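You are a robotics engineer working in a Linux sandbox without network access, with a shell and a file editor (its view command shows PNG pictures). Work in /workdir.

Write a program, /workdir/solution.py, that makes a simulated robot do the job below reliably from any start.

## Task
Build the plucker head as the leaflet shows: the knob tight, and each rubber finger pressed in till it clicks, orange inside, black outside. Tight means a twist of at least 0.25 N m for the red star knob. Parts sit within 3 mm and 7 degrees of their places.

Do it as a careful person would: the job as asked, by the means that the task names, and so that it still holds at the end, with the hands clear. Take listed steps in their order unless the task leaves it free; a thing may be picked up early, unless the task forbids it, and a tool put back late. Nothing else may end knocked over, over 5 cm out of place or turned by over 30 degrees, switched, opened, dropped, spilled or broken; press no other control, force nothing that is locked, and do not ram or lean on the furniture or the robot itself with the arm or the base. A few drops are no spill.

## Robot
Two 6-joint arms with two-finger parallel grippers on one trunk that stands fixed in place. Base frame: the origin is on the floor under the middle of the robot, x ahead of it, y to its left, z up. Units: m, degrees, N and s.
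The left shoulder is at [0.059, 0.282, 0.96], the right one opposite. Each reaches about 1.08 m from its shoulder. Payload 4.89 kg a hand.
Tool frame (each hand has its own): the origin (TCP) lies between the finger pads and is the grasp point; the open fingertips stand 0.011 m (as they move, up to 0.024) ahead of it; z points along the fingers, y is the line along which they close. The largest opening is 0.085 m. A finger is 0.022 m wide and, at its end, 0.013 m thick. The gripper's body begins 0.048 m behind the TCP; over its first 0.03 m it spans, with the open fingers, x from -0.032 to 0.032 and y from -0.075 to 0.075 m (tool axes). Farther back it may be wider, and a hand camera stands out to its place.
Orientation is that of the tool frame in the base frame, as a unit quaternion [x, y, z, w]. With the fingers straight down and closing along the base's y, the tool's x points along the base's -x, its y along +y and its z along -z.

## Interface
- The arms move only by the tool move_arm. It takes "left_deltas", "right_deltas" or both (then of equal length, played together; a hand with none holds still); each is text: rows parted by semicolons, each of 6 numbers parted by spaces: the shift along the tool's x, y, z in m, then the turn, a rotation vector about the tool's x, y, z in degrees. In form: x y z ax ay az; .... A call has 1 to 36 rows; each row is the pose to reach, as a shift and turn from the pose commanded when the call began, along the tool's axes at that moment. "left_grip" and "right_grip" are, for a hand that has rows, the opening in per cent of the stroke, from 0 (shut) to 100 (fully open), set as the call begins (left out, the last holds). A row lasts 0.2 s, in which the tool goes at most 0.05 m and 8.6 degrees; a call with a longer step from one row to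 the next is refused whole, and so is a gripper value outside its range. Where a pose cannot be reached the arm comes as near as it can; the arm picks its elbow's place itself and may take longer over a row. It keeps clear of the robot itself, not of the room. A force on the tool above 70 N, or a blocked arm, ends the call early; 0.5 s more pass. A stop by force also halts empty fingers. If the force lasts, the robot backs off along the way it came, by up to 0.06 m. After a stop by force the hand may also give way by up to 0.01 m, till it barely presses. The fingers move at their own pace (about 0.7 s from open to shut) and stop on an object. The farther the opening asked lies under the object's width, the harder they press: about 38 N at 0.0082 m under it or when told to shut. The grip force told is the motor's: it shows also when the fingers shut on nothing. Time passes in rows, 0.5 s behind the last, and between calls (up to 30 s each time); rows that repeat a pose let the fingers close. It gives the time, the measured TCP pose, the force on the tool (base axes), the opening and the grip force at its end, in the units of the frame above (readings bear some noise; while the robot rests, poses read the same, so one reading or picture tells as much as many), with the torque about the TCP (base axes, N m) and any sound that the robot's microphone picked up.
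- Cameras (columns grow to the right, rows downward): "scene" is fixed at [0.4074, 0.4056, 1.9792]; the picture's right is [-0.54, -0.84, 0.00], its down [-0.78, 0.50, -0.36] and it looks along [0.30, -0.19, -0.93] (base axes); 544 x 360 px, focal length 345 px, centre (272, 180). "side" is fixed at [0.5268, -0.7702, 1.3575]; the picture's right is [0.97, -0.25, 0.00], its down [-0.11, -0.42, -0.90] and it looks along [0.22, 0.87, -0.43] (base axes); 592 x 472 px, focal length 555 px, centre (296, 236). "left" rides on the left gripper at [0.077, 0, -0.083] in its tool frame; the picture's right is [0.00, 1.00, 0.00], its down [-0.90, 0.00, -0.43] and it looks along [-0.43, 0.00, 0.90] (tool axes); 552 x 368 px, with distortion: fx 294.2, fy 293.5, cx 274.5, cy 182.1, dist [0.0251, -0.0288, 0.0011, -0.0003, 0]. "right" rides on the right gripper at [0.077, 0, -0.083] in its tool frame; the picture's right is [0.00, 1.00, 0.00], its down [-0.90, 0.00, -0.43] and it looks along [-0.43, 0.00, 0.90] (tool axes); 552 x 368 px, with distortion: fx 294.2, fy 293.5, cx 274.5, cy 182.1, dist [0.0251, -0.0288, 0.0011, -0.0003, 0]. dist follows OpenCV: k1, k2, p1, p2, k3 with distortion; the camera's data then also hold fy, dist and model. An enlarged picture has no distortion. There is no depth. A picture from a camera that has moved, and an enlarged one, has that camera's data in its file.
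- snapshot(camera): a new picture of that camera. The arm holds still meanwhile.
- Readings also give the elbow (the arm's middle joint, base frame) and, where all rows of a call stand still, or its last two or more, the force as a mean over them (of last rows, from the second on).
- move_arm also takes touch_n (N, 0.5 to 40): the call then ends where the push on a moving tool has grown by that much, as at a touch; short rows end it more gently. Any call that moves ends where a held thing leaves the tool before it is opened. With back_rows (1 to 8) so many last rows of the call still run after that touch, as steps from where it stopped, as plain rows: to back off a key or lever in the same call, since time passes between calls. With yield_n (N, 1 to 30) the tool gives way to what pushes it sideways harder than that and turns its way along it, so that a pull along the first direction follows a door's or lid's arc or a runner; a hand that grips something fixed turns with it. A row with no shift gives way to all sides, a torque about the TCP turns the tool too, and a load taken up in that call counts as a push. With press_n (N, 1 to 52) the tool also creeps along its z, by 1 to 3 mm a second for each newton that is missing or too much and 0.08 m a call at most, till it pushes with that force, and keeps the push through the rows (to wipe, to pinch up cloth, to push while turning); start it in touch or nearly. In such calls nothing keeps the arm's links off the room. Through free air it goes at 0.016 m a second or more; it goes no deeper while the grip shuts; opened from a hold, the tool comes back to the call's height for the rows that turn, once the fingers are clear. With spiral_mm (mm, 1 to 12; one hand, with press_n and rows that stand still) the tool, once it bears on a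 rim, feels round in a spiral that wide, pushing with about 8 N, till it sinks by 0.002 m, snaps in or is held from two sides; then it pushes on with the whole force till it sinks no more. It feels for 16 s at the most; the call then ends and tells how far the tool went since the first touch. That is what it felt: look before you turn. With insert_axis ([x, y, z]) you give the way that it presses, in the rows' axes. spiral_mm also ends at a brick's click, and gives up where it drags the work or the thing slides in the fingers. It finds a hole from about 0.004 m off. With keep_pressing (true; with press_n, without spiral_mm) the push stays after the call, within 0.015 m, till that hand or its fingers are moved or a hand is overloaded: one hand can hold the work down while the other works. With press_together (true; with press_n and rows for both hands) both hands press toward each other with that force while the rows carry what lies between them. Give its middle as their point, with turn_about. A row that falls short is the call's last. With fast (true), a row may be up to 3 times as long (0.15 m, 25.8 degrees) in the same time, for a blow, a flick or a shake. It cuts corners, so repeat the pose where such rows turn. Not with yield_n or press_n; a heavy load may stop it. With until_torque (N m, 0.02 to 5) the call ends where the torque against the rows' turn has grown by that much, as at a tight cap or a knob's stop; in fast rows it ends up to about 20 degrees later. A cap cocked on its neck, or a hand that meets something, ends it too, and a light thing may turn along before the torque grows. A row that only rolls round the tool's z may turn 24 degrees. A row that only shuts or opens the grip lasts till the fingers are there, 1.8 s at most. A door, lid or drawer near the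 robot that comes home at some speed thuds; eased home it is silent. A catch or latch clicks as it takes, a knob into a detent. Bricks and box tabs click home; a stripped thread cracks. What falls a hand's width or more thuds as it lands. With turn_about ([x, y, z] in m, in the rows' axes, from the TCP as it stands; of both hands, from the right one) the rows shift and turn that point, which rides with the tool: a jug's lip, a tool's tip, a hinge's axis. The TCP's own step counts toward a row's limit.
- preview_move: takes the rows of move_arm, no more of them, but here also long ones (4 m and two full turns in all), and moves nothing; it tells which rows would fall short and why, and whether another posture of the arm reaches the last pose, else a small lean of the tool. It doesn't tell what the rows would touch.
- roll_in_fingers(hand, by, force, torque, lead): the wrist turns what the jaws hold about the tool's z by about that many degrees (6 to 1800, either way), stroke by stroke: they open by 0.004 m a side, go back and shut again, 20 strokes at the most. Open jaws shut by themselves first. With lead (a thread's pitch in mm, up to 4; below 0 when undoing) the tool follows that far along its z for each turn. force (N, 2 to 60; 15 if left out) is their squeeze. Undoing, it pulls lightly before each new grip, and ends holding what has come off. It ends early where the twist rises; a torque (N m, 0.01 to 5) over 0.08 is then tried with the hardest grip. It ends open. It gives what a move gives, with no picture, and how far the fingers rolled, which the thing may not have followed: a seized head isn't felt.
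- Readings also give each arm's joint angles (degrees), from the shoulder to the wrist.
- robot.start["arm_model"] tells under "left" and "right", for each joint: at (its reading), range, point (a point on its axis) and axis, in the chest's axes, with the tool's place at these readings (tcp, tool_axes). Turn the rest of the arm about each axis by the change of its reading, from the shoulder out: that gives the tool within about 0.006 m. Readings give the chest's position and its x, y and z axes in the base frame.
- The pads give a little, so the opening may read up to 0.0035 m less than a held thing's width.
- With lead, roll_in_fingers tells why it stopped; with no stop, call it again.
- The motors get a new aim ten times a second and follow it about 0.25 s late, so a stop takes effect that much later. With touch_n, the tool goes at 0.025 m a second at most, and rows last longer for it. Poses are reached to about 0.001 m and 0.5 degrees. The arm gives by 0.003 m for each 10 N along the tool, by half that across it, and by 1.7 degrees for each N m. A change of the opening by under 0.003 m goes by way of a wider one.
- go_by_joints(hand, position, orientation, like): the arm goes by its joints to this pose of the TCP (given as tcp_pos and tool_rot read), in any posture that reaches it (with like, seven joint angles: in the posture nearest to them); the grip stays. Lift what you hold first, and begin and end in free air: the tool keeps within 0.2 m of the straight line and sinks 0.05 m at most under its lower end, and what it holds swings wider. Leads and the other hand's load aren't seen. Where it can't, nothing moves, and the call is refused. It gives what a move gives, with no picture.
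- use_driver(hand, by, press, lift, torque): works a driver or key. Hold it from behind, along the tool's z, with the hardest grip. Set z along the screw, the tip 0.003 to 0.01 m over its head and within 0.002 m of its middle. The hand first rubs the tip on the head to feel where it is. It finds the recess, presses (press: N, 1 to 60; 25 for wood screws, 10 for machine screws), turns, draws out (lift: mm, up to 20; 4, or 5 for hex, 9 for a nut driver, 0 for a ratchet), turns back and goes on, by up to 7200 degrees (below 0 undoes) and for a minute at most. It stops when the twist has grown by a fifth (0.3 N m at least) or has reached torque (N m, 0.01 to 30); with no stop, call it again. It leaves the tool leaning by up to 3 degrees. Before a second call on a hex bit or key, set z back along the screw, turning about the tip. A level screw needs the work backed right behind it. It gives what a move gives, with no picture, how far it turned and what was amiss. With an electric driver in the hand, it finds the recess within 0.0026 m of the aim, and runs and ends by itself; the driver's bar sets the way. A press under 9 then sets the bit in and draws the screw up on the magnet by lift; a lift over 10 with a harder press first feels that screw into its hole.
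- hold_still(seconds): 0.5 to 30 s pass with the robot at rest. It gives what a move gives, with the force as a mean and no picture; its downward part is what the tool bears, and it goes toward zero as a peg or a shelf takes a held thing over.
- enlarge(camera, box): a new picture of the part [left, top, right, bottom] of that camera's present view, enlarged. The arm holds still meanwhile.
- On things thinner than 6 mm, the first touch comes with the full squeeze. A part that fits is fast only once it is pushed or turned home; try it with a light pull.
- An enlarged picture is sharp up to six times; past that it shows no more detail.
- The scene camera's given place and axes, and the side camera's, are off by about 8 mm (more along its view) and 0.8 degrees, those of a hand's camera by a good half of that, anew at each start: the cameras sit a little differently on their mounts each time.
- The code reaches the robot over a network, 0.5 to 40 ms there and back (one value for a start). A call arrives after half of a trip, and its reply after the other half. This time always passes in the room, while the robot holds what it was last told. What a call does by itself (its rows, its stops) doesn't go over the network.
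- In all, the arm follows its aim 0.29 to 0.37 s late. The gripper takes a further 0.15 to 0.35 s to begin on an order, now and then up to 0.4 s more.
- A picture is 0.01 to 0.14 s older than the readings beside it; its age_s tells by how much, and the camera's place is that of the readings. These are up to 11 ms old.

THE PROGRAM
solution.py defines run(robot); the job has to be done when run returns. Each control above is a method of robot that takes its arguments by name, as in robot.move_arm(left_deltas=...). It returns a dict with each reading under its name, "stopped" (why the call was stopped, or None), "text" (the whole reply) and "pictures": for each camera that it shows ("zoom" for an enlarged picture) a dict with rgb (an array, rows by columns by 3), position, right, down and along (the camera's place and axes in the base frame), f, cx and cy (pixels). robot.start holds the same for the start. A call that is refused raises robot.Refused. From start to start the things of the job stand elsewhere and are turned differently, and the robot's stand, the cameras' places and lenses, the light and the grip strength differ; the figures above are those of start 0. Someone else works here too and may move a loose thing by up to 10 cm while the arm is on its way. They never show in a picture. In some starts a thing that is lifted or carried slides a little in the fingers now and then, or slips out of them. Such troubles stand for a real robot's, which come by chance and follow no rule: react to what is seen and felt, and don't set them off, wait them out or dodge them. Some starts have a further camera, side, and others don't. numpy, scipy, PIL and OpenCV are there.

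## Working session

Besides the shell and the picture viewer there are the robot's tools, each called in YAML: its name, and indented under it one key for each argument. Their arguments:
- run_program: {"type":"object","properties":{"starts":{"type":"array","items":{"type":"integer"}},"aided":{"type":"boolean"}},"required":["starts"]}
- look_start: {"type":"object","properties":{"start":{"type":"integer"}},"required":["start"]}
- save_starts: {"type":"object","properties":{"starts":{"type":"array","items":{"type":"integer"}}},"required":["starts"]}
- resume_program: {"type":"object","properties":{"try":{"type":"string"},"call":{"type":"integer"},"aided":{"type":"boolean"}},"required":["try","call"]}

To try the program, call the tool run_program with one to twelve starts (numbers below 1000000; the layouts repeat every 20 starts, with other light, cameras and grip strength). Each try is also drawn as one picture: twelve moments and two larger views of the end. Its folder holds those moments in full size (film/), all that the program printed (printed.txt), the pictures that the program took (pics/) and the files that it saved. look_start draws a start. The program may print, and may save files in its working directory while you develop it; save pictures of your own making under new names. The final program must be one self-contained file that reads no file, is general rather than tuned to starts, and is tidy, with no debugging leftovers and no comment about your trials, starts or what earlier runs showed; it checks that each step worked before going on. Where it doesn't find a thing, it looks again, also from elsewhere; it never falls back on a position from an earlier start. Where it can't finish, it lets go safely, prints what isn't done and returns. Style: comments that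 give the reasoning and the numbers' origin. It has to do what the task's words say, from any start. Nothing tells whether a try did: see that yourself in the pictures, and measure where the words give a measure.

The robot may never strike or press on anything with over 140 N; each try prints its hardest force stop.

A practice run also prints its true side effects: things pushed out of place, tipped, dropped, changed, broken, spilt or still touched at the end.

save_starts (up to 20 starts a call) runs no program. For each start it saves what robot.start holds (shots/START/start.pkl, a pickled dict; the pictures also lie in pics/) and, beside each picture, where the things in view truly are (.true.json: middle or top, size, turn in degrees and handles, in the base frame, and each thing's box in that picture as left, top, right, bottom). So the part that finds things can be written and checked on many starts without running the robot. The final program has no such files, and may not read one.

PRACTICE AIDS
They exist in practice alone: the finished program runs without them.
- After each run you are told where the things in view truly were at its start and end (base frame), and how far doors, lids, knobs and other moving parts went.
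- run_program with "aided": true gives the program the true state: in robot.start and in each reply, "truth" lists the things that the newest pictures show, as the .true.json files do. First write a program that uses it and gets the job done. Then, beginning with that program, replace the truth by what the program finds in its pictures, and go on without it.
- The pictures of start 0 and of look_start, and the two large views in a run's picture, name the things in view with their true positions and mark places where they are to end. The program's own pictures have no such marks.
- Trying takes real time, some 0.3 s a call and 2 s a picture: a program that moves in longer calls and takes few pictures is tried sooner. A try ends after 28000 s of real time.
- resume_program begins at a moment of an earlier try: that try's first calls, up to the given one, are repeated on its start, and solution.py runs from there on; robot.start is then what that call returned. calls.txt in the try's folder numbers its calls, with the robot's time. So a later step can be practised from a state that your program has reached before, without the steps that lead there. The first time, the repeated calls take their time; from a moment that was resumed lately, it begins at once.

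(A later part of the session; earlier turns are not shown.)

```bash
cd /workdir && sed -n 420,831p src/d_job.py
```

```text
        p, R = hold
        # It comes in level along its own heading, which keeps it off the other hand's wrist.
        above = np.r_[p[:2], self.ceiling + helper.hang(p, R)]
        aside = above + 0.12 * unit((helper.base - p) * [1, 1, 0])
        helper.travel(aside, R, self.ceiling, 0)
        helper.move((above, R), (p + 0.02 * UP, R))
        helper.move((p - 6 * MM * UP, R), step=4 * MM, touch=4)
        helper.press(35)
        try:
            # It creeps out under a steady pull; a hard one strips the pads off. They creep too, so
            # they take it anew now and then, by its whole height.
            for count in range(60):
                if count % 8 == 0 and arm.bears_more():
                    arm.set_jaws(arm.opening + 8 * MM)
                    arm.settle(grasp_p - 1.5 * MM * UP, grasp_R)
                    arm.set_jaws(0)
                    arm.take(part)
                    arm.pull(PULL, 1)
                arm.pull(PULL, 15 if arm.bears_more() else 1)
                if arm.p[2] > grasp_p[2] + 12 * MM:
                    break
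            if not arm.bears_more():
                return True
            arm.settle(grasp_p, grasp_R)
            return False
        finally:
            helper.settle(above, R)
            helper.move((aside, R))
            self.park(helper)

    def hover(self, arm, goal, height, spin):
        """Brings the held part to that height over its goal, allowing for how it now sits in the jaws."""
        p, R = self.deliveries(arm, goal)
        arm.settle(p[spin] + height * UP, R[spin], touch=8)

    def carry(self, arm, goal):
        """Carries the held part to the ceiling over its goal and measures it there; returns the spin."""
        cost = self.delivery_costs(arm, goal)
        spin = cost.argmin()
        note("delivery", arm.side, goal, "cost", round(cost[spin], 1), "spin", spin)  #DEV
        if not np.isfinite(cost[spin]):
            raise Mishap(f"the {arm.side} arm cannot reach the place of the {goal.kind} part")
        p, R = self.deliveries(arm, goal)
        arm.travel(p[spin] + self.headroom(goal) * UP, R[spin], self.ceiling)
        arm.measure_load(self.fingers + self.seated)
        self.hover(arm, goal, self.ceiling - goal.p[2] - 5 * MM, spin)
        return spin

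    def lower(self, arm, goal):
        """Lowers the held part till it touches; returns how far over the goal it then is."""
        arm.move((arm.p + (goal.p[2] - 2 * MM - arm.load().p[2]) * UP, arm.R), step=4 * MM, touch=3)
        return arm.load().p[2] - goal.p[2]

    def release(self, arm):
        arm.set_jaws(arm.opening + 12 * MM)
        arm.rise(self.ceiling)

    def free_places(self, half=np.zeros(3)):
        """Points with room for a finger, which stands there or else lies from -half to half, and their
        costs; best first, which is near the hub and far from the bench's edge."""
        hub, balls = self.parts["hub"].p, self.obstacles()
        # The leaflet stands behind the hub.
        steps = itertools.product(np.arange(-0.3, 0.07 - abs(half[0]), 0.02), np.arange(-0.7, 0.45, 0.02), [0])
        places = np.r_[hub[:2], TABLE] + list(steps)
        if half.any() and "rack" in self.parts:         # it may lie on the rack, whose holes keep it from standing
            rack, steps = self.parts["rack"], itertools.product((-0.03, 0, 0.03), (-0.06, -0.03, 0, 0.03, 0.06), [0])
            places = np.vstack([places, rack.at(HEIGHT["rack"]) + list(steps) @ rack.R.T])
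        borders = spatial.ConvexHull(self.footprints).equations
        cost = np.zeros(len(places))
        for points in places - half, places, places + half:
            inside = -(points[:, :2] @ borders[:, :2].T + borders[:, 2]).max(1)
            gap = gaps(points + 27 * MM * UP, balls)
            away = np.linalg.norm((points - hub)[:, :2], axis=1)
            free = (inside > 0) & (gap > 25 * MM) & (away > RADIUS["plate"] + 0.04)
            cost = np.maximum(cost, np.where(free, 10 * away + 60 * np.maximum(0.1 - inside, 0), np.inf))
        best = np.argsort(cost)[:np.isfinite(cost).sum()]
        return places[best], cost[best]

    def stand(self, arm, next_arm):
        """Stands the held finger on a free place, where next_arm can take it."""
        balls, options = self.obstacles(), []
        for place, cost in zip(*self.free_places()):
            if len(options) > 2 and cost > options[2][0]:       # no later place can be among the best three
                break
            spot = Part(arm.held.kind, place)
            cost += self.delivery_costs(arm, spot).min()
            if np.isfinite(cost):
                options.append((cost + min(self.top_costs(next_arm, spot, balls)[2].min(), 500), spot))
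                options.sort(key=lambda option: option[0])
        if not options:
            raise Mishap("there is no free place for the finger")
        # If it touches too early at every place, it hangs askew, and is let go where it touches.
        for _, spot in options[:3]:
            self.carry(arm, spot)
            if self.lower(arm, spot) < 8 * MM:          # the tray's floor is 4 mm thick
                break
        self.fingers.append(Part(arm.held.kind, arm.load().p))
        self.release(arm)
        return self.fingers[-1]

    def open_place(self, arm):
        """A tool pose that lays the held finger in the open, or else back where it was."""
        p, R = arm.taken_at
        finger = Part(arm.held.kind, p + R @ arm.held.p, R @ arm.held.R)
        offset = p - np.r_[finger.middle[:2], lowest(finger) + 3 * MM]
        options, balls = [(500, p, R)], self.obstacles()
        for spin in SPINS[::4]:
            places, cost = self.free_places(spin @ finger.axis * [0.04, 0.04, 0])
            goals = places + spin @ offset
            cost += self.costs(arm, goals, np.tile(spin @ R, (len(goals), 1, 1)), SHANK_WIDTH, balls,
                               self.headroom(finger))
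            for k in np.argsort(cost)[:min(2, np.isfinite(cost).sum())]:
                laid = Part(finger.kind, goals[k] + spin @ (finger.p - p) + 3 * MM * UP, spin @ finger.R)
                options.append((cost[k] + self.fetch_costs(laid, balls).min(), goals[k], spin @ R))
        return min(options, key=lambda option: option[0])[1:]

    def let_go(self, arm):
        """Frees the hand: a finger that is held by its top is stood up, anything else is put back."""
        if arm.held is not None and arm.taken_at is None:
            self.stand(arm, arm)
            return
        if arm.held is not None:
            p, R = arm.taken_at
            arm.travel(p + 0.03 * UP, R, self.ceiling)
            arm.move((p, R), touch=4)
        self.release(arm)

    # ---- steps 2 to 5: the stack on the hub --------------------------------------------------
    def seat_of(self, kind):
        hub = self.parts["hub"]
        return Part(kind, hub.at(STACK[kind][1]), hub.R)

    def is_seated(self, part):
        off = part.p - self.seat_of(part.kind).p
        low = KNOB_HOME - STACK["knob"][1] if part.kind == "knob" else 0
        return np.hypot(*off[:2]) < 3 * MM and low - 2.5 * MM < off[2] < 2.5 * MM and part.tilt < 6

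    def clear_way(self):
        """Sets aside the fingers that the plate would come down on or cover."""
        for finger in list(self.fingers):
            if overlap(finger, self.parts["hub"].p) > 2 * MM:
                self.set_aside(finger)

    def feed(self, arm, goal):
        """Carries the held part over the hub, and lets it down onto its seat."""
        def height():       # if it sits deep in the jaws, their tips land first, and it slides down the last bit
            return min(arm.load().p[2], arm.p[2] - hang(arm.R, hand_boxes(arm.opening)[:2])) - goal.p[2]

        spin = self.carry(arm, goal)
        for radius in (3, 5):
            self.hover(arm, goal, STACK[goal.kind][0] - STACK[goal.kind][1] + 4 * MM, spin)
            self.lower(arm, goal)
            if height() > 1.5 * MM:     # a plain push first: a spiral that begins on the seat drags the hub
                arm.press(8)
            if height() > 1.5 * MM:
                arm.feel_in(10, radius)
            note("fed", arm.load(), (arm.load().p - goal.p) * 1e3)  #DEV
            if height() < 3.5 * MM:
                return
            arm.move((arm.p + 4 * MM * UP, arm.R))
            arm.measure_load()
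        raise Mishap(f"the {goal.kind} does not go onto the hub")

    def mount(self, kind):
        self.take_stock()
        part, goal = self.parts[kind], self.seat_of(kind)
        if not self.is_seated(part):
            if kind == "plate":
                self.clear_way()
            self.make_room(part, lambda balls: self.top_costs(self.nearest_arm(part.p), part, balls)[2].min())
            options = [(self.top_grasp(arm, part, pitch)[0] + self.top_costs(arm, goal, NOTHING)[2][pitch].min()
                        + 10 * (not arm.calibrated), arm, pitch) for arm in self.arms for pitch in (0, 1)]
            _, arm, pitch = min(options, key=lambda option: option[0])
            self.make_ready(arm)
            self.pick(arm, part, self.top_grasp(arm, part, pitch))
            self.feed(arm, goal)
            part = Part(kind, goal.p, arm.load().R)
            self.release(arm)
            if self.inspect(part, arm) < 0.6 or not self.is_seated(part):
                raise Mishap(f"the {kind} is not on its seat")
        self.parts[kind] = part
        if kind == "knob":
            self.tighten(part)
            self.inspect(self.parts["plate"], self.left)        # its holes' final places
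            self.views = []             # the fingers have yet to be surveyed with both cameras
        self.mounted.append(kind)

    def tighten(self, knob):
        """Screws the knob down till the wrist feels the torque, and sees that it has come home."""
        p, R = holds(Part("knob", knob.p), [0])
        arm = min(self.arms, key=lambda arm: arm.strain(p, R).min() + 10 * (not arm.calibrated))
        best = arm.strain(p, R).argmin()
        self.park(self.other(arm))
        arm.travel(p[best] + 0.02 * UP, R[best], self.ceiling, GRIPS["knob"][0] + SPARE)
        arm.settle(p[best], R[best], touch=8)
        # Six turns bring it down; one call makes about three.
        tight = any("torque asked for" in arm.roll(1800, KNOB_TORQUE) for _ in range(6))
        self.release(arm)
        knob.p[2] = self.parts["hub"].p[2] + KNOB_HOME
        if not tight or self.inspect(knob, arm) < 0.6 or knob.p[2] > self.parts["hub"].p[2] + KNOB_HOME + 2.5 * MM:
            raise Mishap("the knob is not down and tight")

    # ---- steps 6 and 7: the fingers ----------------------------------------------------------
    def free_holes(self, colour):
        plate = self.parts["plate"]
        holes = [Part(colour, plate.at(HEIGHT["plate"] - STUB) + plate.R @ middle) for middle in hole_middles(colour)]
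        return [hole for hole in holes if all(np.linalg.norm(hole.p - finger.p) > 0.01 for finger in self.seated)]

    def meeting(self, giver, taker, pitch):
        """The cheapest way for the two hands to meet at the giver's finger: the cost, the giver's tool
        pose, and the taker's in the finger's frame."""
        spots = {(self.parts["hub"].p[0] - 0.08, -0.05): 0, (0.66, 0.0): 3}     # over the bench if both reach there
        options = []
        for spot, height, rise, bearing in itertools.product(spots, (0.09, 0.16), (35, 50, 65, 80), (60, 90, 120)):
            axis = np.cos(np.radians(rise)) * bearings(bearing * taker.sign) + np.sin(np.radians(rise)) * UP
            finger = Part(giver.held.kind, np.r_[spot, self.ceiling + height] - 0.045 * axis, swing(UP, axis))
            R = finger.R @ SPINS @ giver.held.R.T
            p = finger.p - R @ giver.held.p
            # The giver comes from its own side, which keeps the wrists apart. To point back at the
            # robot, it would have to pass through its full stretch.
            giving = giver.strain(p, R) + 20 * np.maximum(0.3 + R[:, 1, 2] * giver.sign, 0)
            giving[(R[:, 0, 2] < 0) | (p[:, 2] - giver.hang(p, R) < self.ceiling)] = np.inf
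            k = giving.argmin()
            q, Q = holds(finger, [pitch])
            gap = taker.clearance(q, Q, GRIPS[finger.kind][0] + SPARE, giver.balls(p[k], R[k], SHANK_WIDTH))
            taking = np.maximum(taker.strain(q, Q), taker.strain(q + 0.06 * axis, Q)) \
                + (np.maximum(25 * MM - gap, 0) / (4 * MM)) ** 2
            j = taking.argmin()
            hold = R[k] @ giver.held.R
            options.append((giving[k] + taking[j] + spots[spot] + 20 * (height - 0.09),
                            (p[k], R[k]), ((q[j] - finger.p) @ hold, hold.T @ Q[j])))
        return min(options, key=lambda option: option[0])

    def hand_over(self, giver, taker, pitch):
        """Passes a finger that is held by its shank to the other hand, which takes it by its top."""
        cost, pose, (hold_p, hold_R) = self.meeting(giver, taker, pitch)
        note("handover cost", round(cost, 1), pose[0], pose[1][:, 2], pose[1] @ giver.held.axis)  #DEV
        if cost > CONTACT:
            giver.taken_at = self.open_place(giver)
            raise Mishap("the second hand has no room at the finger, which is laid down for a better hold")
        giver.travel(*pose, self.ceiling)
        giver.measure_load(self.fingers + self.seated)
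        finger = giver.load()
        p, R, width = finger.p + finger.R @ hold_p, finger.R @ hold_R, GRIPS[finger.kind][0]
        try:
            taker.travel(p + 0.06 * finger.axis, R, self.ceiling, width + SPARE)
            taker.settle(p + 0.04 * finger.axis, R)
            show(taker.look(finger.middle, 0.07), [finger])  #DEV
            taker.settle(p, R, touch=6)
            taker.set_jaws(0)
            if abs(taker.opening - width) > 4 * MM:
                raise Mishap("the second hand missed the finger")
        except Mishap:
            taker.set_jaws(width + SPARE)
            taker.move((taker.p + 0.06 * finger.axis, taker.R))
            self.park(taker)
            raise
        taker.take(finger)
        taker.taken_at = None
        giver.set_jaws(SHANK_WIDTH + 20 * MM)
        giver.settle(giver.p - 0.08 * giver.R[:, 2], giver.R)
        self.park(giver)
        taker.measure_load(self.fingers + self.seated)

    def fetch(self, arm, finger, pitch):
        """Gets the finger into the arm's hand, held by its top with the pitch of that number."""
        if finger.tilt < UPRIGHT:
            self.pick(arm, finger, self.top_grasp(arm, finger, pitch))
            arm.taken_at = None
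        else:
            giver = self.other(arm)
            self.pick(giver, finger, self.side_grasp(giver, finger, self.obstacles([finger])))
            self.hand_over(giver, arm, PITCHES[pitch])

    def fetch_costs(self, finger, balls):
        """By arm and pitch: the cost of fetching the finger from among the balls."""
        if finger.tilt < UPRIGHT:
            return np.array([self.top_costs(arm, finger, balls)[2].min(1) for arm in self.arms])
        return np.array([self.side_grasp(self.other(arm), finger, balls)[0] + (PITCHES / 20) ** 2
                         for arm in self.arms])

    def set_aside(self, finger):
        """Stands the finger on a free place."""
        cost = self.fetch_costs(finger, self.obstacles([finger])) + [[0], [10 * (not self.right.calibrated)]]
        side, pitch = np.unravel_index(cost.argmin(), cost.shape)
        arm = self.arms[side]
        self.make_ready(arm if finger.tilt < UPRIGHT else self.right)
        note("ASIDE", finger, arm.side, PITCHES[pitch], cost.min())  #DEV
        self.fetch(arm, finger, pitch)
        self.stand(arm, arm)

    def make_room(self, part, cost_among):
        """Sets aside a finger that leaves the hand no room at the part; returns whether there was one."""
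        def cost_without(*fingers):
            return cost_among(self.obstacles([part, *fingers]))

        away = {finger: np.linalg.norm(finger.middle - part.middle) for finger in self.fingers if finger is not part}
        near = [finger for finger in away if away[finger] < 0.15]
        if not near or not cost_without() > cost_without(*near) + CONTACT / 2:
            return False
        self.set_aside(min(near, key=lambda finger: cost_without(finger) + 20 * away[finger]))
        return True

    def choose(self, colour):
        """The next finger of that colour, its hole, the arm that inserts it, that hand's pitch, and the
        other hand's pitch if that has to bring the finger within reach first.

        Fingers are shared out over the holes at the least total cost, rated as if all other holes
        were full. The pair that would then be hardest goes first, while there is still room; a
        finger that is hemmed in by loose ones waits till they are gone, and one that has fallen on
        the plate goes before all."""
        holes = self.free_holes(colour)
        fingers = [finger for finger in self.fingers if finger.kind == colour]
        placing = np.array([[self.top_costs(arm, hole, self.obstacles([hole], holes))[2].min(1) for arm in self.arms]
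                            for hole in holes])

        def totals(direct):             # by finger, hole, arm and pitch
            relayed = direct[:, ::-1].min(2, keepdims=True) + RELAY
            return np.minimum(np.minimum(direct, relayed)[:, None] + placing, 500)

        alone = totals(np.array([self.fetch_costs(finger, self.obstacles(self.fingers, holes)) for finger in fingers]))
        direct = np.array([self.fetch_costs(finger, self.obstacles([finger], holes)) for finger in fingers])
        now = totals(direct)
        urgency = np.where(now.min((2, 3)) < 500, 3 * alone.min((2, 3)) - 2 * now.min((2, 3)), -np.inf)
        urgency += [[1000 * (lowest(finger) > TABLE + 0.04)] for finger in fingers]
        pairs = list(zip(*optimize.linear_sum_assignment(alone.min((2, 3)))))
        note("pairs", [(int(f), int(h), round(float(alone[f, h].min()), 1), round(float(now[f, h].min()), 1)) for f, h in pairs])  #DEV
        f, h = max(pairs, key=urgency.__getitem__)
        arm, pitch = np.unravel_index(now[f, h].argmin(), now[f, h].shape)
        first_pitch = direct[f, 1 - arm].argmin() if direct[f, 1 - arm].min() + RELAY < direct[f, arm, pitch] else None
        return fingers[f], holes[h], self.arms[arm], pitch, first_pitch

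    def insert(self, arm, hole):
        """Presses the held finger in till it clicks; each new try feels wider and presses harder."""
        for newtons, radius in ((20, 3), (26, 5), (32, 7)):
            self.hover(arm, hole, STUB + 6 * MM, self.carry(arm, hole))
            arm.feel_in(newtons, radius)
            note("fed", arm.load(), (arm.load().p - hole.p) * 1e3, arm.heard("snap", "click"))  #DEV
            if arm.heard("snap", "click") or arm.resists_pull():
                self.seated.append(hole)
                self.release(arm)
                return
        raise Mishap(f"the {hole.kind} finger does not click in")

    def fit_finger(self, colour):
        self.make_ready(self.right)
        for _ in range(4):
            self.take_stock()
            if not any(finger.kind == colour for finger in self.fingers):
                raise Mishap(f"no {colour} finger is to be seen")
            finger, hole, arm, pitch, first_pitch = self.choose(colour)
            if not self.make_room(finger, lambda balls: self.fetch_costs(finger, balls).min()):
                break
        else:
            raise Mishap(f"there is no room at the {colour} finger")
        note("CHOICE", finger, "->", hole, arm.side, PITCHES[pitch], first_pitch)  #DEV
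        if first_pitch is not None:
            self.fetch(self.other(arm), finger, first_pitch)
            finger = self.stand(self.other(arm), arm)
        self.fetch(arm, finger, pitch)
        self.insert(arm, hole)

    # ---- the whole ---------------------------------------------------------------------------
    def retry(self, step, *arguments):
        """Does the step. After a mishap the hands are freed, and it begins anew with a fresh survey."""
        for attempt in range(TRIES):
            try:
                if attempt:
                    self.views = []
                    for arm in self.arms:
                        self.let_go(arm)
                return step(*arguments)
            except Mishap as mishap:
                print(mishap)
                note("MISHAP", mishap)  #DEV
        raise Mishap(f"Giving up after {TRIES} tries")

    def build(self):
        for kind in STACK:
            self.retry(self.mount, kind)
        for colour in FINGERS:
            while self.free_holes(colour):
                self.retry(self.fit_finger, colour)

    def left_to_do(self):
        steps = [kind for kind in STACK if kind not in self.mounted]
        for colour in FINGERS:
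            count = len(HOLES[colour][1]) - sum(finger.kind == colour for finger in self.seated)
            steps += [f"{count} {colour} finger(s)"] * (count > 0)
        return steps

    def withdraw(self):
        """Ends with both hands empty and away from the bench."""
        for arm in sorted(self.arms, key=lambda arm: arm.held is None):
            for step in (self.let_go, self.park):
                try:
                    step(arm)
                except Mishap as mishap:
                    print(mishap)


def run(robot):
    job = Job(robot)
    DEV["job"] = job  #DEV
    try:
        job.build()
        print("The plucker head is built.")
    except Mishap as mishap:
        print(f"{mishap}. Not done: {', '.join(job.left_to_do())}")
    finally:  #DEV
        finish()  #DEV
    job.withdraw()
```

```bash
cd /workdir && cat src/b_vision.py src/z_dev.py build.py lg.sh lf.sh
```

```text
# ---------------------------------------------------------------------------------------------
# Pictures
# ---------------------------------------------------------------------------------------------
# Middle and half width of each colour's hue; brass and orange overlap and are told apart by shape.
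HUES = dict(ring=(215, 20), knob=(0, 14), washer=(44, 18), orange=(34, 14), tray=(140, 30))
# Where a finger may stand: on the bench or on top of the rack; on the mounted plate or loose in its hole.
FLOORS = TABLE + np.array([(2, 18), (62, 51)]) * MM
CORNERS = np.array([(i, j, k) for i in (0, 1) for j in (0, 1) for k in (0, 1)])


def ramp(values, low, high):
    return np.clip((values - low) / (high - low), 0, 1).astype(np.float32)


def blur(image, sigma):
    return cv2.GaussianBlur(image, (0, 0), sigma)


class View:
    """An undistorted picture from a hand camera.

    error is that camera's mounting error (shift and rotation vector in the tool frame). All views
    of a camera share the array, so a calibration also corrects the pictures taken before it."""

    def __init__(self, picture, tcp, tool, opening, error):
        self.rgb = picture["rgb"].astype(np.float32)
        self.tool, self.error = tool, error
        self.told_eye = np.array(picture["position"], float)
        self.told_axes = Rotation.from_matrix(
            np.array([picture["right"], picture["down"], picture["along"]]).T).as_matrix()
        self.f = picture["f"]
        self.centre = np.array([picture["cx"], picture["cy"]]) - 0.5    # pixel middles are whole numbers
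        self.images = {}
        self.clear = np.ones(self.rgb.shape[:2], np.float32)            # 0 where the jaws hide the scene
        margin = np.array([[-2 * MM], [2 * MM]])
        for box in hand_boxes(opening)[:6]:
            self.blank(self.clear, tcp + (box + margin)[CORNERS, range(3)] @ tool.T)

    def copy(self):
        """The same view with a clear sight of its own."""
        twin = copy.copy(self)
        twin.clear = self.clear.copy()
        return twin

    @property
    def eye(self):
        return self.told_eye + self.tool @ self.error[:3]

    def to_camera(self, points):
        return (points - self.eye) @ turn(self.tool @ self.error[3:]) @ self.told_axes

    def project(self, points):
        seen = self.to_camera(points)
        return seen[..., :2] / np.maximum(seen[..., 2:], 10 * MM) * self.f + self.centre

    def sample(self, image, points):
        """The image's values at a 2-D array of points; 0 outside the picture."""
        pixels = np.clip(self.project(points), -9, 9999).astype(np.float32)
        return cv2.remap(image, pixels, None, cv2.INTER_LINEAR)

    def blank(self, image, points):
        cv2.fillConvexPoly(image, cv2.convexHull(np.rint(self.project(points)).astype(np.int32)), 0)

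    def flatten(self, image, grid, z):
        """The image as it falls on the level plane z, with the grid's cells as pixels."""
        origin, dx, dy = self.to_camera(np.array([grid.point(i, j, z) for i, j in ((0, 0), (1, 0), (0, 1))]))
        lens = np.array([[self.f, 0, self.centre[0]], [0, self.f, self.centre[1]], [0, 0, 1]])
        warp = lens @ np.array([dy - origin, dx - origin, origin]).T
        return cv2.warpPerspective(image, warp, grid.shape[::-1], flags=cv2.INTER_LINEAR | cv2.WARP_INVERSE_MAP)

    def tone(self, kind):
        """An image in which that kind of part is brighter than what lies round it."""
        if kind not in self.images:
            r, g, b = cv2.split(self.rgb)
            if kind in ("black", "hub"):      # logarithmic, so that edges count alike in shade and glare
                self.images[kind] = np.log((r + g + b) / 3 + 10) * (-80 if kind == "black" else 80)
            elif kind in ("ring", "washer"):  # relative to the brightness, so that a shaded wall counts as the part
                self.images[kind] = (b - (r + g) / 2 if kind == "ring" else r - b) * 100 / ((r + g + b) / 3 + 25)
            elif kind == "orange":            # low on the green tray and on the red knob alike
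                self.images[kind] = np.minimum(r - b, 1.7 * (g - b))
            else:
                self.images[kind] = r - (g + b) / 2 if kind == "knob" else (r + b) / 2
        return self.images[kind]

    def likeness(self, kind):
        """From 0 to 1: how well each pixel has that kind of part's colour."""
        if ("like", kind) not in self.images:
            hue, saturation, value = cv2.split(cv2.cvtColor(blur(self.rgb, 0.7) / 255, cv2.COLOR_RGB2HSV))
            if kind == "black":
                # Black rubber has 0.2 to 0.6 of the brightness of the steel round it. A closing wider
                # than a finger at the height of the bench gives that background.
                width = int(50 * MM * self.f / (self.eye[2] - TABLE)) | 1
                background = cv2.morphologyEx(value, cv2.MORPH_CLOSE, np.ones((width, width), np.uint8))
                background = np.minimum(background, 1.2 * np.median(value[self.clear > 0]))
                like = ramp(value / (background + 1e-3), 0.8, 0.6) * ramp(saturation, 0.55, 0.4)
            else:
                middle, half = HUES[kind]
                like = ramp(np.abs((hue - middle + 180) % 360 - 180), half, half - 5) * ramp(saturation, 0.3, 0.45)
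            self.images["like", kind] = like
        return self.images["like", kind]

    def edges(self, part, span):
        """For the part's outline points in clear sight: the points, their normals, and how far
        along each the nearest strong edge lies (NaN if none within the span)."""
        points, normals = part.outline(self.eye)
        if len(points):
            shown = self.sample(self.clear, points[:, None])[:, 0] > 0.99
            points, normals = points[shown], normals[shown]
        if not len(points):
            return points, normals, np.zeros(0)
        pixel = np.linalg.norm(part.middle - self.eye) / self.f
        span = max(span, 2 * pixel)
        sigma = max(1.0, span / pixel / 8)
        reach = int(span / pixel + 3 * sigma) + 1
        steps = np.arange(-reach, reach + 1)
        lines = points[:, None] + normals[:, None] * (steps * pixel)[:, None]
        profile = self.sample(self.tone(part.kind), lines)
        # Scaled so that a sharp step gives its own height, in grey levels.
        fall = -2.5 * sigma * ndimage.gaussian_filter1d(profile, sigma, axis=1, order=1, mode="nearest")
        usable = ndimage.minimum_filter1d(self.sample(self.clear, lines), int(4 * sigma) | 1, axis=1) > 0.99
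        peak = usable & (fall > 5) & (fall == ndimage.maximum_filter1d(fall, 3, axis=1))
        merit = peak * fall * np.clip(1.2 - (steps * pixel / span) ** 2, 0, 1)
        rows, best = np.arange(len(points)), np.clip(merit.argmax(1), 1, len(steps) - 2)
        before, top, after = (fall[rows, best + k] for k in (-1, 0, 1))
        offsets = steps[best] + 0.5 * (before - after) / np.minimum(before - 2 * top + after, -1e-6)
        return points, normals, np.where(merit[rows, best] > 0, offsets * pixel, np.nan)


def fit(part, views, first_span, slack, frame=np.eye(3), error=None):
    """Moves the part till its outline lies on the edges in the views; returns the share that does.

    slack tells how far the pose may be off, along (mm) and about (degrees) the frame's axes. If the
    views' camera error is given, it is fitted too."""
    slack = np.r_[np.array(slack[:3]) * MM, np.radians(slack[3:])]
    if error is not None:
        slack = np.r_[slack, [6 * MM] * 3, [np.radians(0.5)] * 3]       # the mounts' stated tolerance
    moved = np.zeros(len(slack))
    for span in np.r_[first_span, np.geomspace(first_span, 1 * MM, 6), 1 * MM]:
        slopes, offsets = [], []
        pivot = part.middle
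        for view in views:
            points, normals, found = view.edges(part, span)
            columns = [normals @ frame, np.cross(points - pivot, normals) @ frame]
            if error is not None:
                columns += [-normals @ view.tool, -np.cross(points - view.eye, normals) @ view.tool]
            slopes.append(np.hstack(columns)[np.isfinite(found)])
            offsets.append(found[np.isfinite(found)])
        slopes, offsets = np.vstack(slopes), np.concatenate(offsets)
        step = np.zeros(len(slack))
        for scale in span * np.array([1, 0.5, 0.3, 0.25]):              # reweighting drops stray edges
            weights = 1 / (scale ** 2 + (offsets - slopes @ step) ** 2) / 4     # neighbours share their errors
            step = np.linalg.solve(slopes.T * weights @ slopes + np.diag(slack ** -2),
                                   slopes.T * weights @ offsets - moved * slack ** -2)
        moved += step
        spin = turn(frame @ step[3:6])
        part.p, part.R = pivot + frame @ step[:3] + spin @ (part.p - pivot), spin @ part.R
        if error is not None:
            error += step[6:]
    return agreement(part, views)


def agreement(part, views):
    """The share of the part's outline that lies within 0.8 mm, or else one pixel, of an edge."""
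    hits = []
    for view in views:
        near = max(0.8 * MM, np.linalg.norm(part.middle - view.eye) / view.f)
        hits.extend(np.abs(view.edges(part, 2 * near)[2]) < near)
    return np.sum(hits) / (len(hits) + 5)


class Grid:
    """Square cells over the part of the bench that the arms reach."""
    cell = 2.5 * MM
    corner = np.array([0.52, -0.75])
    shape = (224, 640)

    def point(self, i, j, z):
        return np.r_[self.corner + self.cell * np.array([i, j]), z]


GRID = Grid()


def candidates(kind, views, floor, count=4):
    """The likeliest poses of a flat part whose underside is at the height floor, best first.

    Edge directions, as complex numbers on the plane of the part's top face, are averaged over the
    views and correlated with its outline at every turn."""
    edges = EDGES[kind]
    edges = edges[np.abs(edges[:, 2] - edges[0, 2]) < 2 * MM]
    z = floor + edges[0, 2]
    field, seen = 0, 0
    for view in views:
        image = 100 * view.likeness(kind) if kind in HUES else view.tone(kind)
        pixels_per_cell = GRID.cell * view.f / (view.eye[2] - z)
        flat = blur(view.flatten(blur(image, pixels_per_cell / 3), GRID, z), 0.7)
        clear = cv2.erode(view.flatten(view.clear, GRID, z), np.ones((5, 5)))
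        down_x, down_y = np.gradient(-flat)
        field = field + clear * (down_x + 1j * down_y) / np.hypot(np.hypot(down_x, down_y), 4)
        seen = seen + clear
    field = field / (seen + 0.5)
    half = int(np.linalg.norm(edges[:, :2], axis=1).max() / GRID.cell) + 1
    scores = []
    yaws = np.arange(0, REPEATS[kind], 10 if kind == "knob" else 3)
    for yaw in yaws:
        points, normals = edges[:, :3] @ about_z(yaw).T, edges[:, 3:] @ about_z(yaw).T
        kernel = np.zeros((2 * half + 1,) * 2, np.complex64)
        np.add.at(kernel, tuple(half - np.rint(points[:, :2].T / GRID.cell).astype(int)),
                  normals[:, 0] - 1j * normals[:, 1])
        scores.append(signal.fftconvolve(field, kernel, "same").real.astype(np.float32) / len(edges))
    best, best_yaw = np.max(scores, 0), yaws[np.argmax(scores, 0)]
    peaks = np.argwhere((best == ndimage.maximum_filter(best, 15)) & (best > 0.2))
    peaks = sorted(peaks, key=lambda cell: -best[tuple(cell)])[:count]
    return [Part(kind, GRID.point(i, j, floor), about_z(best_yaw[i, j])) for i, j in peaks]


def hide(part, views):
    """Takes a finger, or the hub's black label, out of the views' clear sight."""
    if part.kind == "hub":
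        points = LABEL + rectangle(0.0, (50 * MM, 12 * MM), 0)[:, :3]
    else:
        points = np.vstack([circle(radius * MM, z * MM, 10)[:, :3] for radius, z in ((9.5, -1.5), (15, 14), (9.5, 98.5))])
    points = part.p + points @ part.R.T
    for view in views:
        if view.to_camera(points)[:, 2].min() > 0.02:
            view.blank(view.clear, points)


def support(finger, views):
    """From 0 to 1: how well the views that see the finger's axis show its colour there."""
    line = finger.at(np.linspace(18, 88, 12) * MM)[None]
    clear = np.array([view.sample(view.clear, line) for view in views])
    like = np.array([view.sample(view.likeness(finger.kind), line) for view in views])
    return np.mean((clear * like).sum(0) / (clear.sum(0) + 0.5))


def finger_guesses(colour, views, slanting):
    """Rough poses of fingers, as lists of alternatives: upright ones, then slanting ones if asked for.

    A voxel counts as solid to the degree that every view which sees it shows the colour there."""
    heights = TABLE + np.arange(6, 160, 6) * MM
    images = [np.dstack([view.clear * view.likeness(colour), view.clear]) for view in views]
    sums = np.array([sum(view.flatten(image, GRID, z) for view, image in zip(views, images)) for z in heights])
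    solid = (sums[..., 0] / (sums[..., 1] + 0.7)) ** 2
    for floors in FLOORS:
        column = blur(solid[np.abs(heights - floors[0] - 53 * MM) < 35 * MM].mean(0), 1.5)
        cells = np.argwhere((column == ndimage.maximum_filter(column, 7)) & (column > 0.4))
        for i, j in sorted(cells, key=lambda cell: -column[tuple(cell)]):
            yield [Part(colour, GRID.point(i, j, floor)) for floor in floors]
    if not slanting:
        return
    smooth = ndimage.gaussian_filter(solid, (0.5, 1.5, 1.5))
    seeds = np.argwhere((smooth == ndimage.maximum_filter(smooth, (3, 9, 9))) & (smooth > 0.4))
    slopes = np.radians(np.arange(-50, 51, 10))[:, None, None]
    directions = (np.cos(slopes) * bearings(np.arange(0, 180, 6.0)) + np.sin(slopes) * UP).reshape(-1, 3)
    steps = np.arange(-20, 21) * 4 * MM
    scale = np.array([GRID.cell, GRID.cell, heights[1] - heights[0]])
    for k, i, j in sorted(seeds, key=lambda seed: -smooth[tuple(seed)])[:60]:
        # The best 80 mm stretch of any line through the seed, and that of the nearly level lines.
        lines = np.array([i, j, k]) + directions[:, None] * steps[:, None] / scale
        values = ndimage.map_coordinates(smooth, np.moveaxis(lines[..., [2, 0, 1]], -1, 0), order=1)
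        means = ndimage.uniform_filter1d(values, 21, axis=1, mode="constant")
        for best in {means.argmax(), (means * (np.abs(directions[:, 2:]) < 0.2)).argmax()}:
            line, step = np.unravel_index(best, means.shape)
            if means[line, step] > 0.35:
                middle = GRID.point(i, j, heights[k]) + directions[line] * steps[step]
                yield [Part(colour, middle - way * back * MM, swing(UP, way))       # either end may be the foot
                       for back in (48, 40, 56) for way in (directions[line], -directions[line])]


def find_fingers(views, known):
    """The fingers in the views, in any pose, other than the known parts; best first.

    Each finger that is found is hidden, so that it neither vouches for a phantom nor counts against
    a finger behind it. Clear fits are taken at once, doubtful ones last and best first."""
    views = [view.copy() for view in views]
    for part in known:
        hide(part, views)
    found = []

    def accept(finger):
        if support(finger, views) > 0.55:
            found.append(finger)
            hide(finger, views)

    for slanting in (False, True):
        doubtful = []
        for colour in FINGERS:
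            for guesses in finger_guesses(colour, views, slanting):
                if support(guesses[0], views) < 0.5:
                    continue
                slack = (4, 4, 4, 1, 1, 1) if guesses[0].tilt < 1 else (8, 8, 8, 12, 12, 12)
                near = [view for view in views if view.sample(view.clear, guesses[0].at(PROFILE_SIDES)[None]).any()]
                shares = [fit(guess, near, 6 * MM, slack) for guess in guesses[:2]]
                if max(shares) > 0.3:
                    shares += [fit(guess, near, 6 * MM, slack) for guess in guesses[2:]]
                finger = guesses[np.argmax(shares)]
                finger.share = fit(finger, near, 4 * MM, slack) if max(shares) > 0.4 else 0
                note("   guess", colour, finger.middle * 1e3, round(finger.tilt), np.round(shares, 2), finger.share, support(finger, views))  #DEV
                if finger.share > 0.75:
                    accept(finger)
                elif finger.share > 0.45:
                    doubtful.append(finger)
    for finger in sorted(doubtful, key=lambda finger: -finger.share):
        accept(finger)
    return sorted(found, key=lambda finger: -finger.share)
#DEVBEGIN
import pickle as _pickle, time as _time
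from PIL import Image as _Image
DEV = dict(n=0, t=0.0, pics=[])
np.set_printoptions(precision=2, suppress=True, linewidth=200)
Part.__repr__ = lambda s: "%s %s tilt %.1f yaw %.1f" % (s.kind, np.round(s.p * 1e3, 1), s.tilt, np.degrees(np.arctan2(s.R[1, 0], s.R[0, 0]) if s.tilt < 20 else np.arctan2(s.axis[1], s.axis[0])))
def note(*a):
    open("log.txt", "a").write("%6.1f " % DEV["t"] + " ".join(("%.2f" % x) if isinstance(x, float) else str(x) for x in a) + "\n")
def trace(arm, n, options):
    r = arm.reply; DEV["t"] = r["time_s"]; DEV["n"] += 1
    extra = [l for l in r["text"].split("\n") if l and not l.startswith(("left_", "right_", "time_s", "chest ")) and "joints allow" not in l]
    open("log.txt", "a").write("%6.1f    . %s n=%d %s p=%s F=%s T=%s o=%.1f %s %s\n" % (r["time_s"], arm.side[0], n, options or "", np.round(arm.p * 1e3, 1), np.round(arm.force, 1), r[arm.side + "_torque"], arm.opening * 1e3, r["stopped"] or "", extra or ""))
def keep(view, arm, picture):
    view.index = len(DEV["pics"])
    DEV["pics"].append((arm.side, {k: v for k, v in picture.items() if k != "rgb"}, arm.p, arm.R, arm.opening, arm.camera_error.copy(), arm.held and (arm.held.kind, arm.held.p.copy(), arm.held.R.copy()), DEV["t"]))
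def show(v, parts):
    im = (255 * (v.rgb / 255) ** 0.75 * (0.7 + 0.3 * v.clear[..., None])).astype(np.uint8).copy()
    for p in parts:
        P, N, d = v.edges(p, 0.0016)
        for u, x in zip(v.project(P), d):
            cv2.circle(im, tuple(np.rint(u * 16).astype(int)), 16, (0, 255, 0) if abs(x) < 0.0008 else (255, 0, 255), -1, cv2.LINE_AA, 4)
    _Image.fromarray(im).save("v%03d_%04d.jpg" % (v.index, DEV["t"]), quality=85)
def finish():
    _pickle.dump(DEV["pics"], open("views.pkl", "wb"))
#DEVEND
import glob,sys,re
final=len(sys.argv)>1 and sys.argv[1]=='final'
s=''.join(open(f).read() for f in sorted(glob.glob('/workdir/src/[a-z]_*.py')))
if final:
    s=re.sub(r'#DEVBEGIN.*?#DEVEND\n','',s,flags=re.S)
    s=''.join(l for l in s.splitlines(True) if not l.rstrip().endswith('#DEV'))
compile(s,'solution.py','exec');open('/workdir/solution.py','w').write(s);print(len(s.splitlines()),'lines')
#!/bin/bash
# lg.sh run [from to] : notes only
grep -v "   \. \|guess\|rough" runs/$1/log.txt | awk -v a=${2:-0} -v b=${3:-99999} '{if ($1+0>0) t=$1+0; if (t>=a && t<=b) print}' | cut -c1-170
#!/bin/bash
# lf.sh run from to : everything
grep -v "guess" runs/$1/log.txt | awk -v a=${2:-0} -v b=${3:-99999} '{if ($1+0>0) t=$1+0; if (t>=a && t<=b) print}' | sed "s/'insert_axis[^]]*\]//; s/'left_grip'/g/; s/'right_grip'/g/; s/\(\.[0-9][0-9]\)[0-9]\{5,\}/\1/g" | cut -c1-${4:-200}
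```

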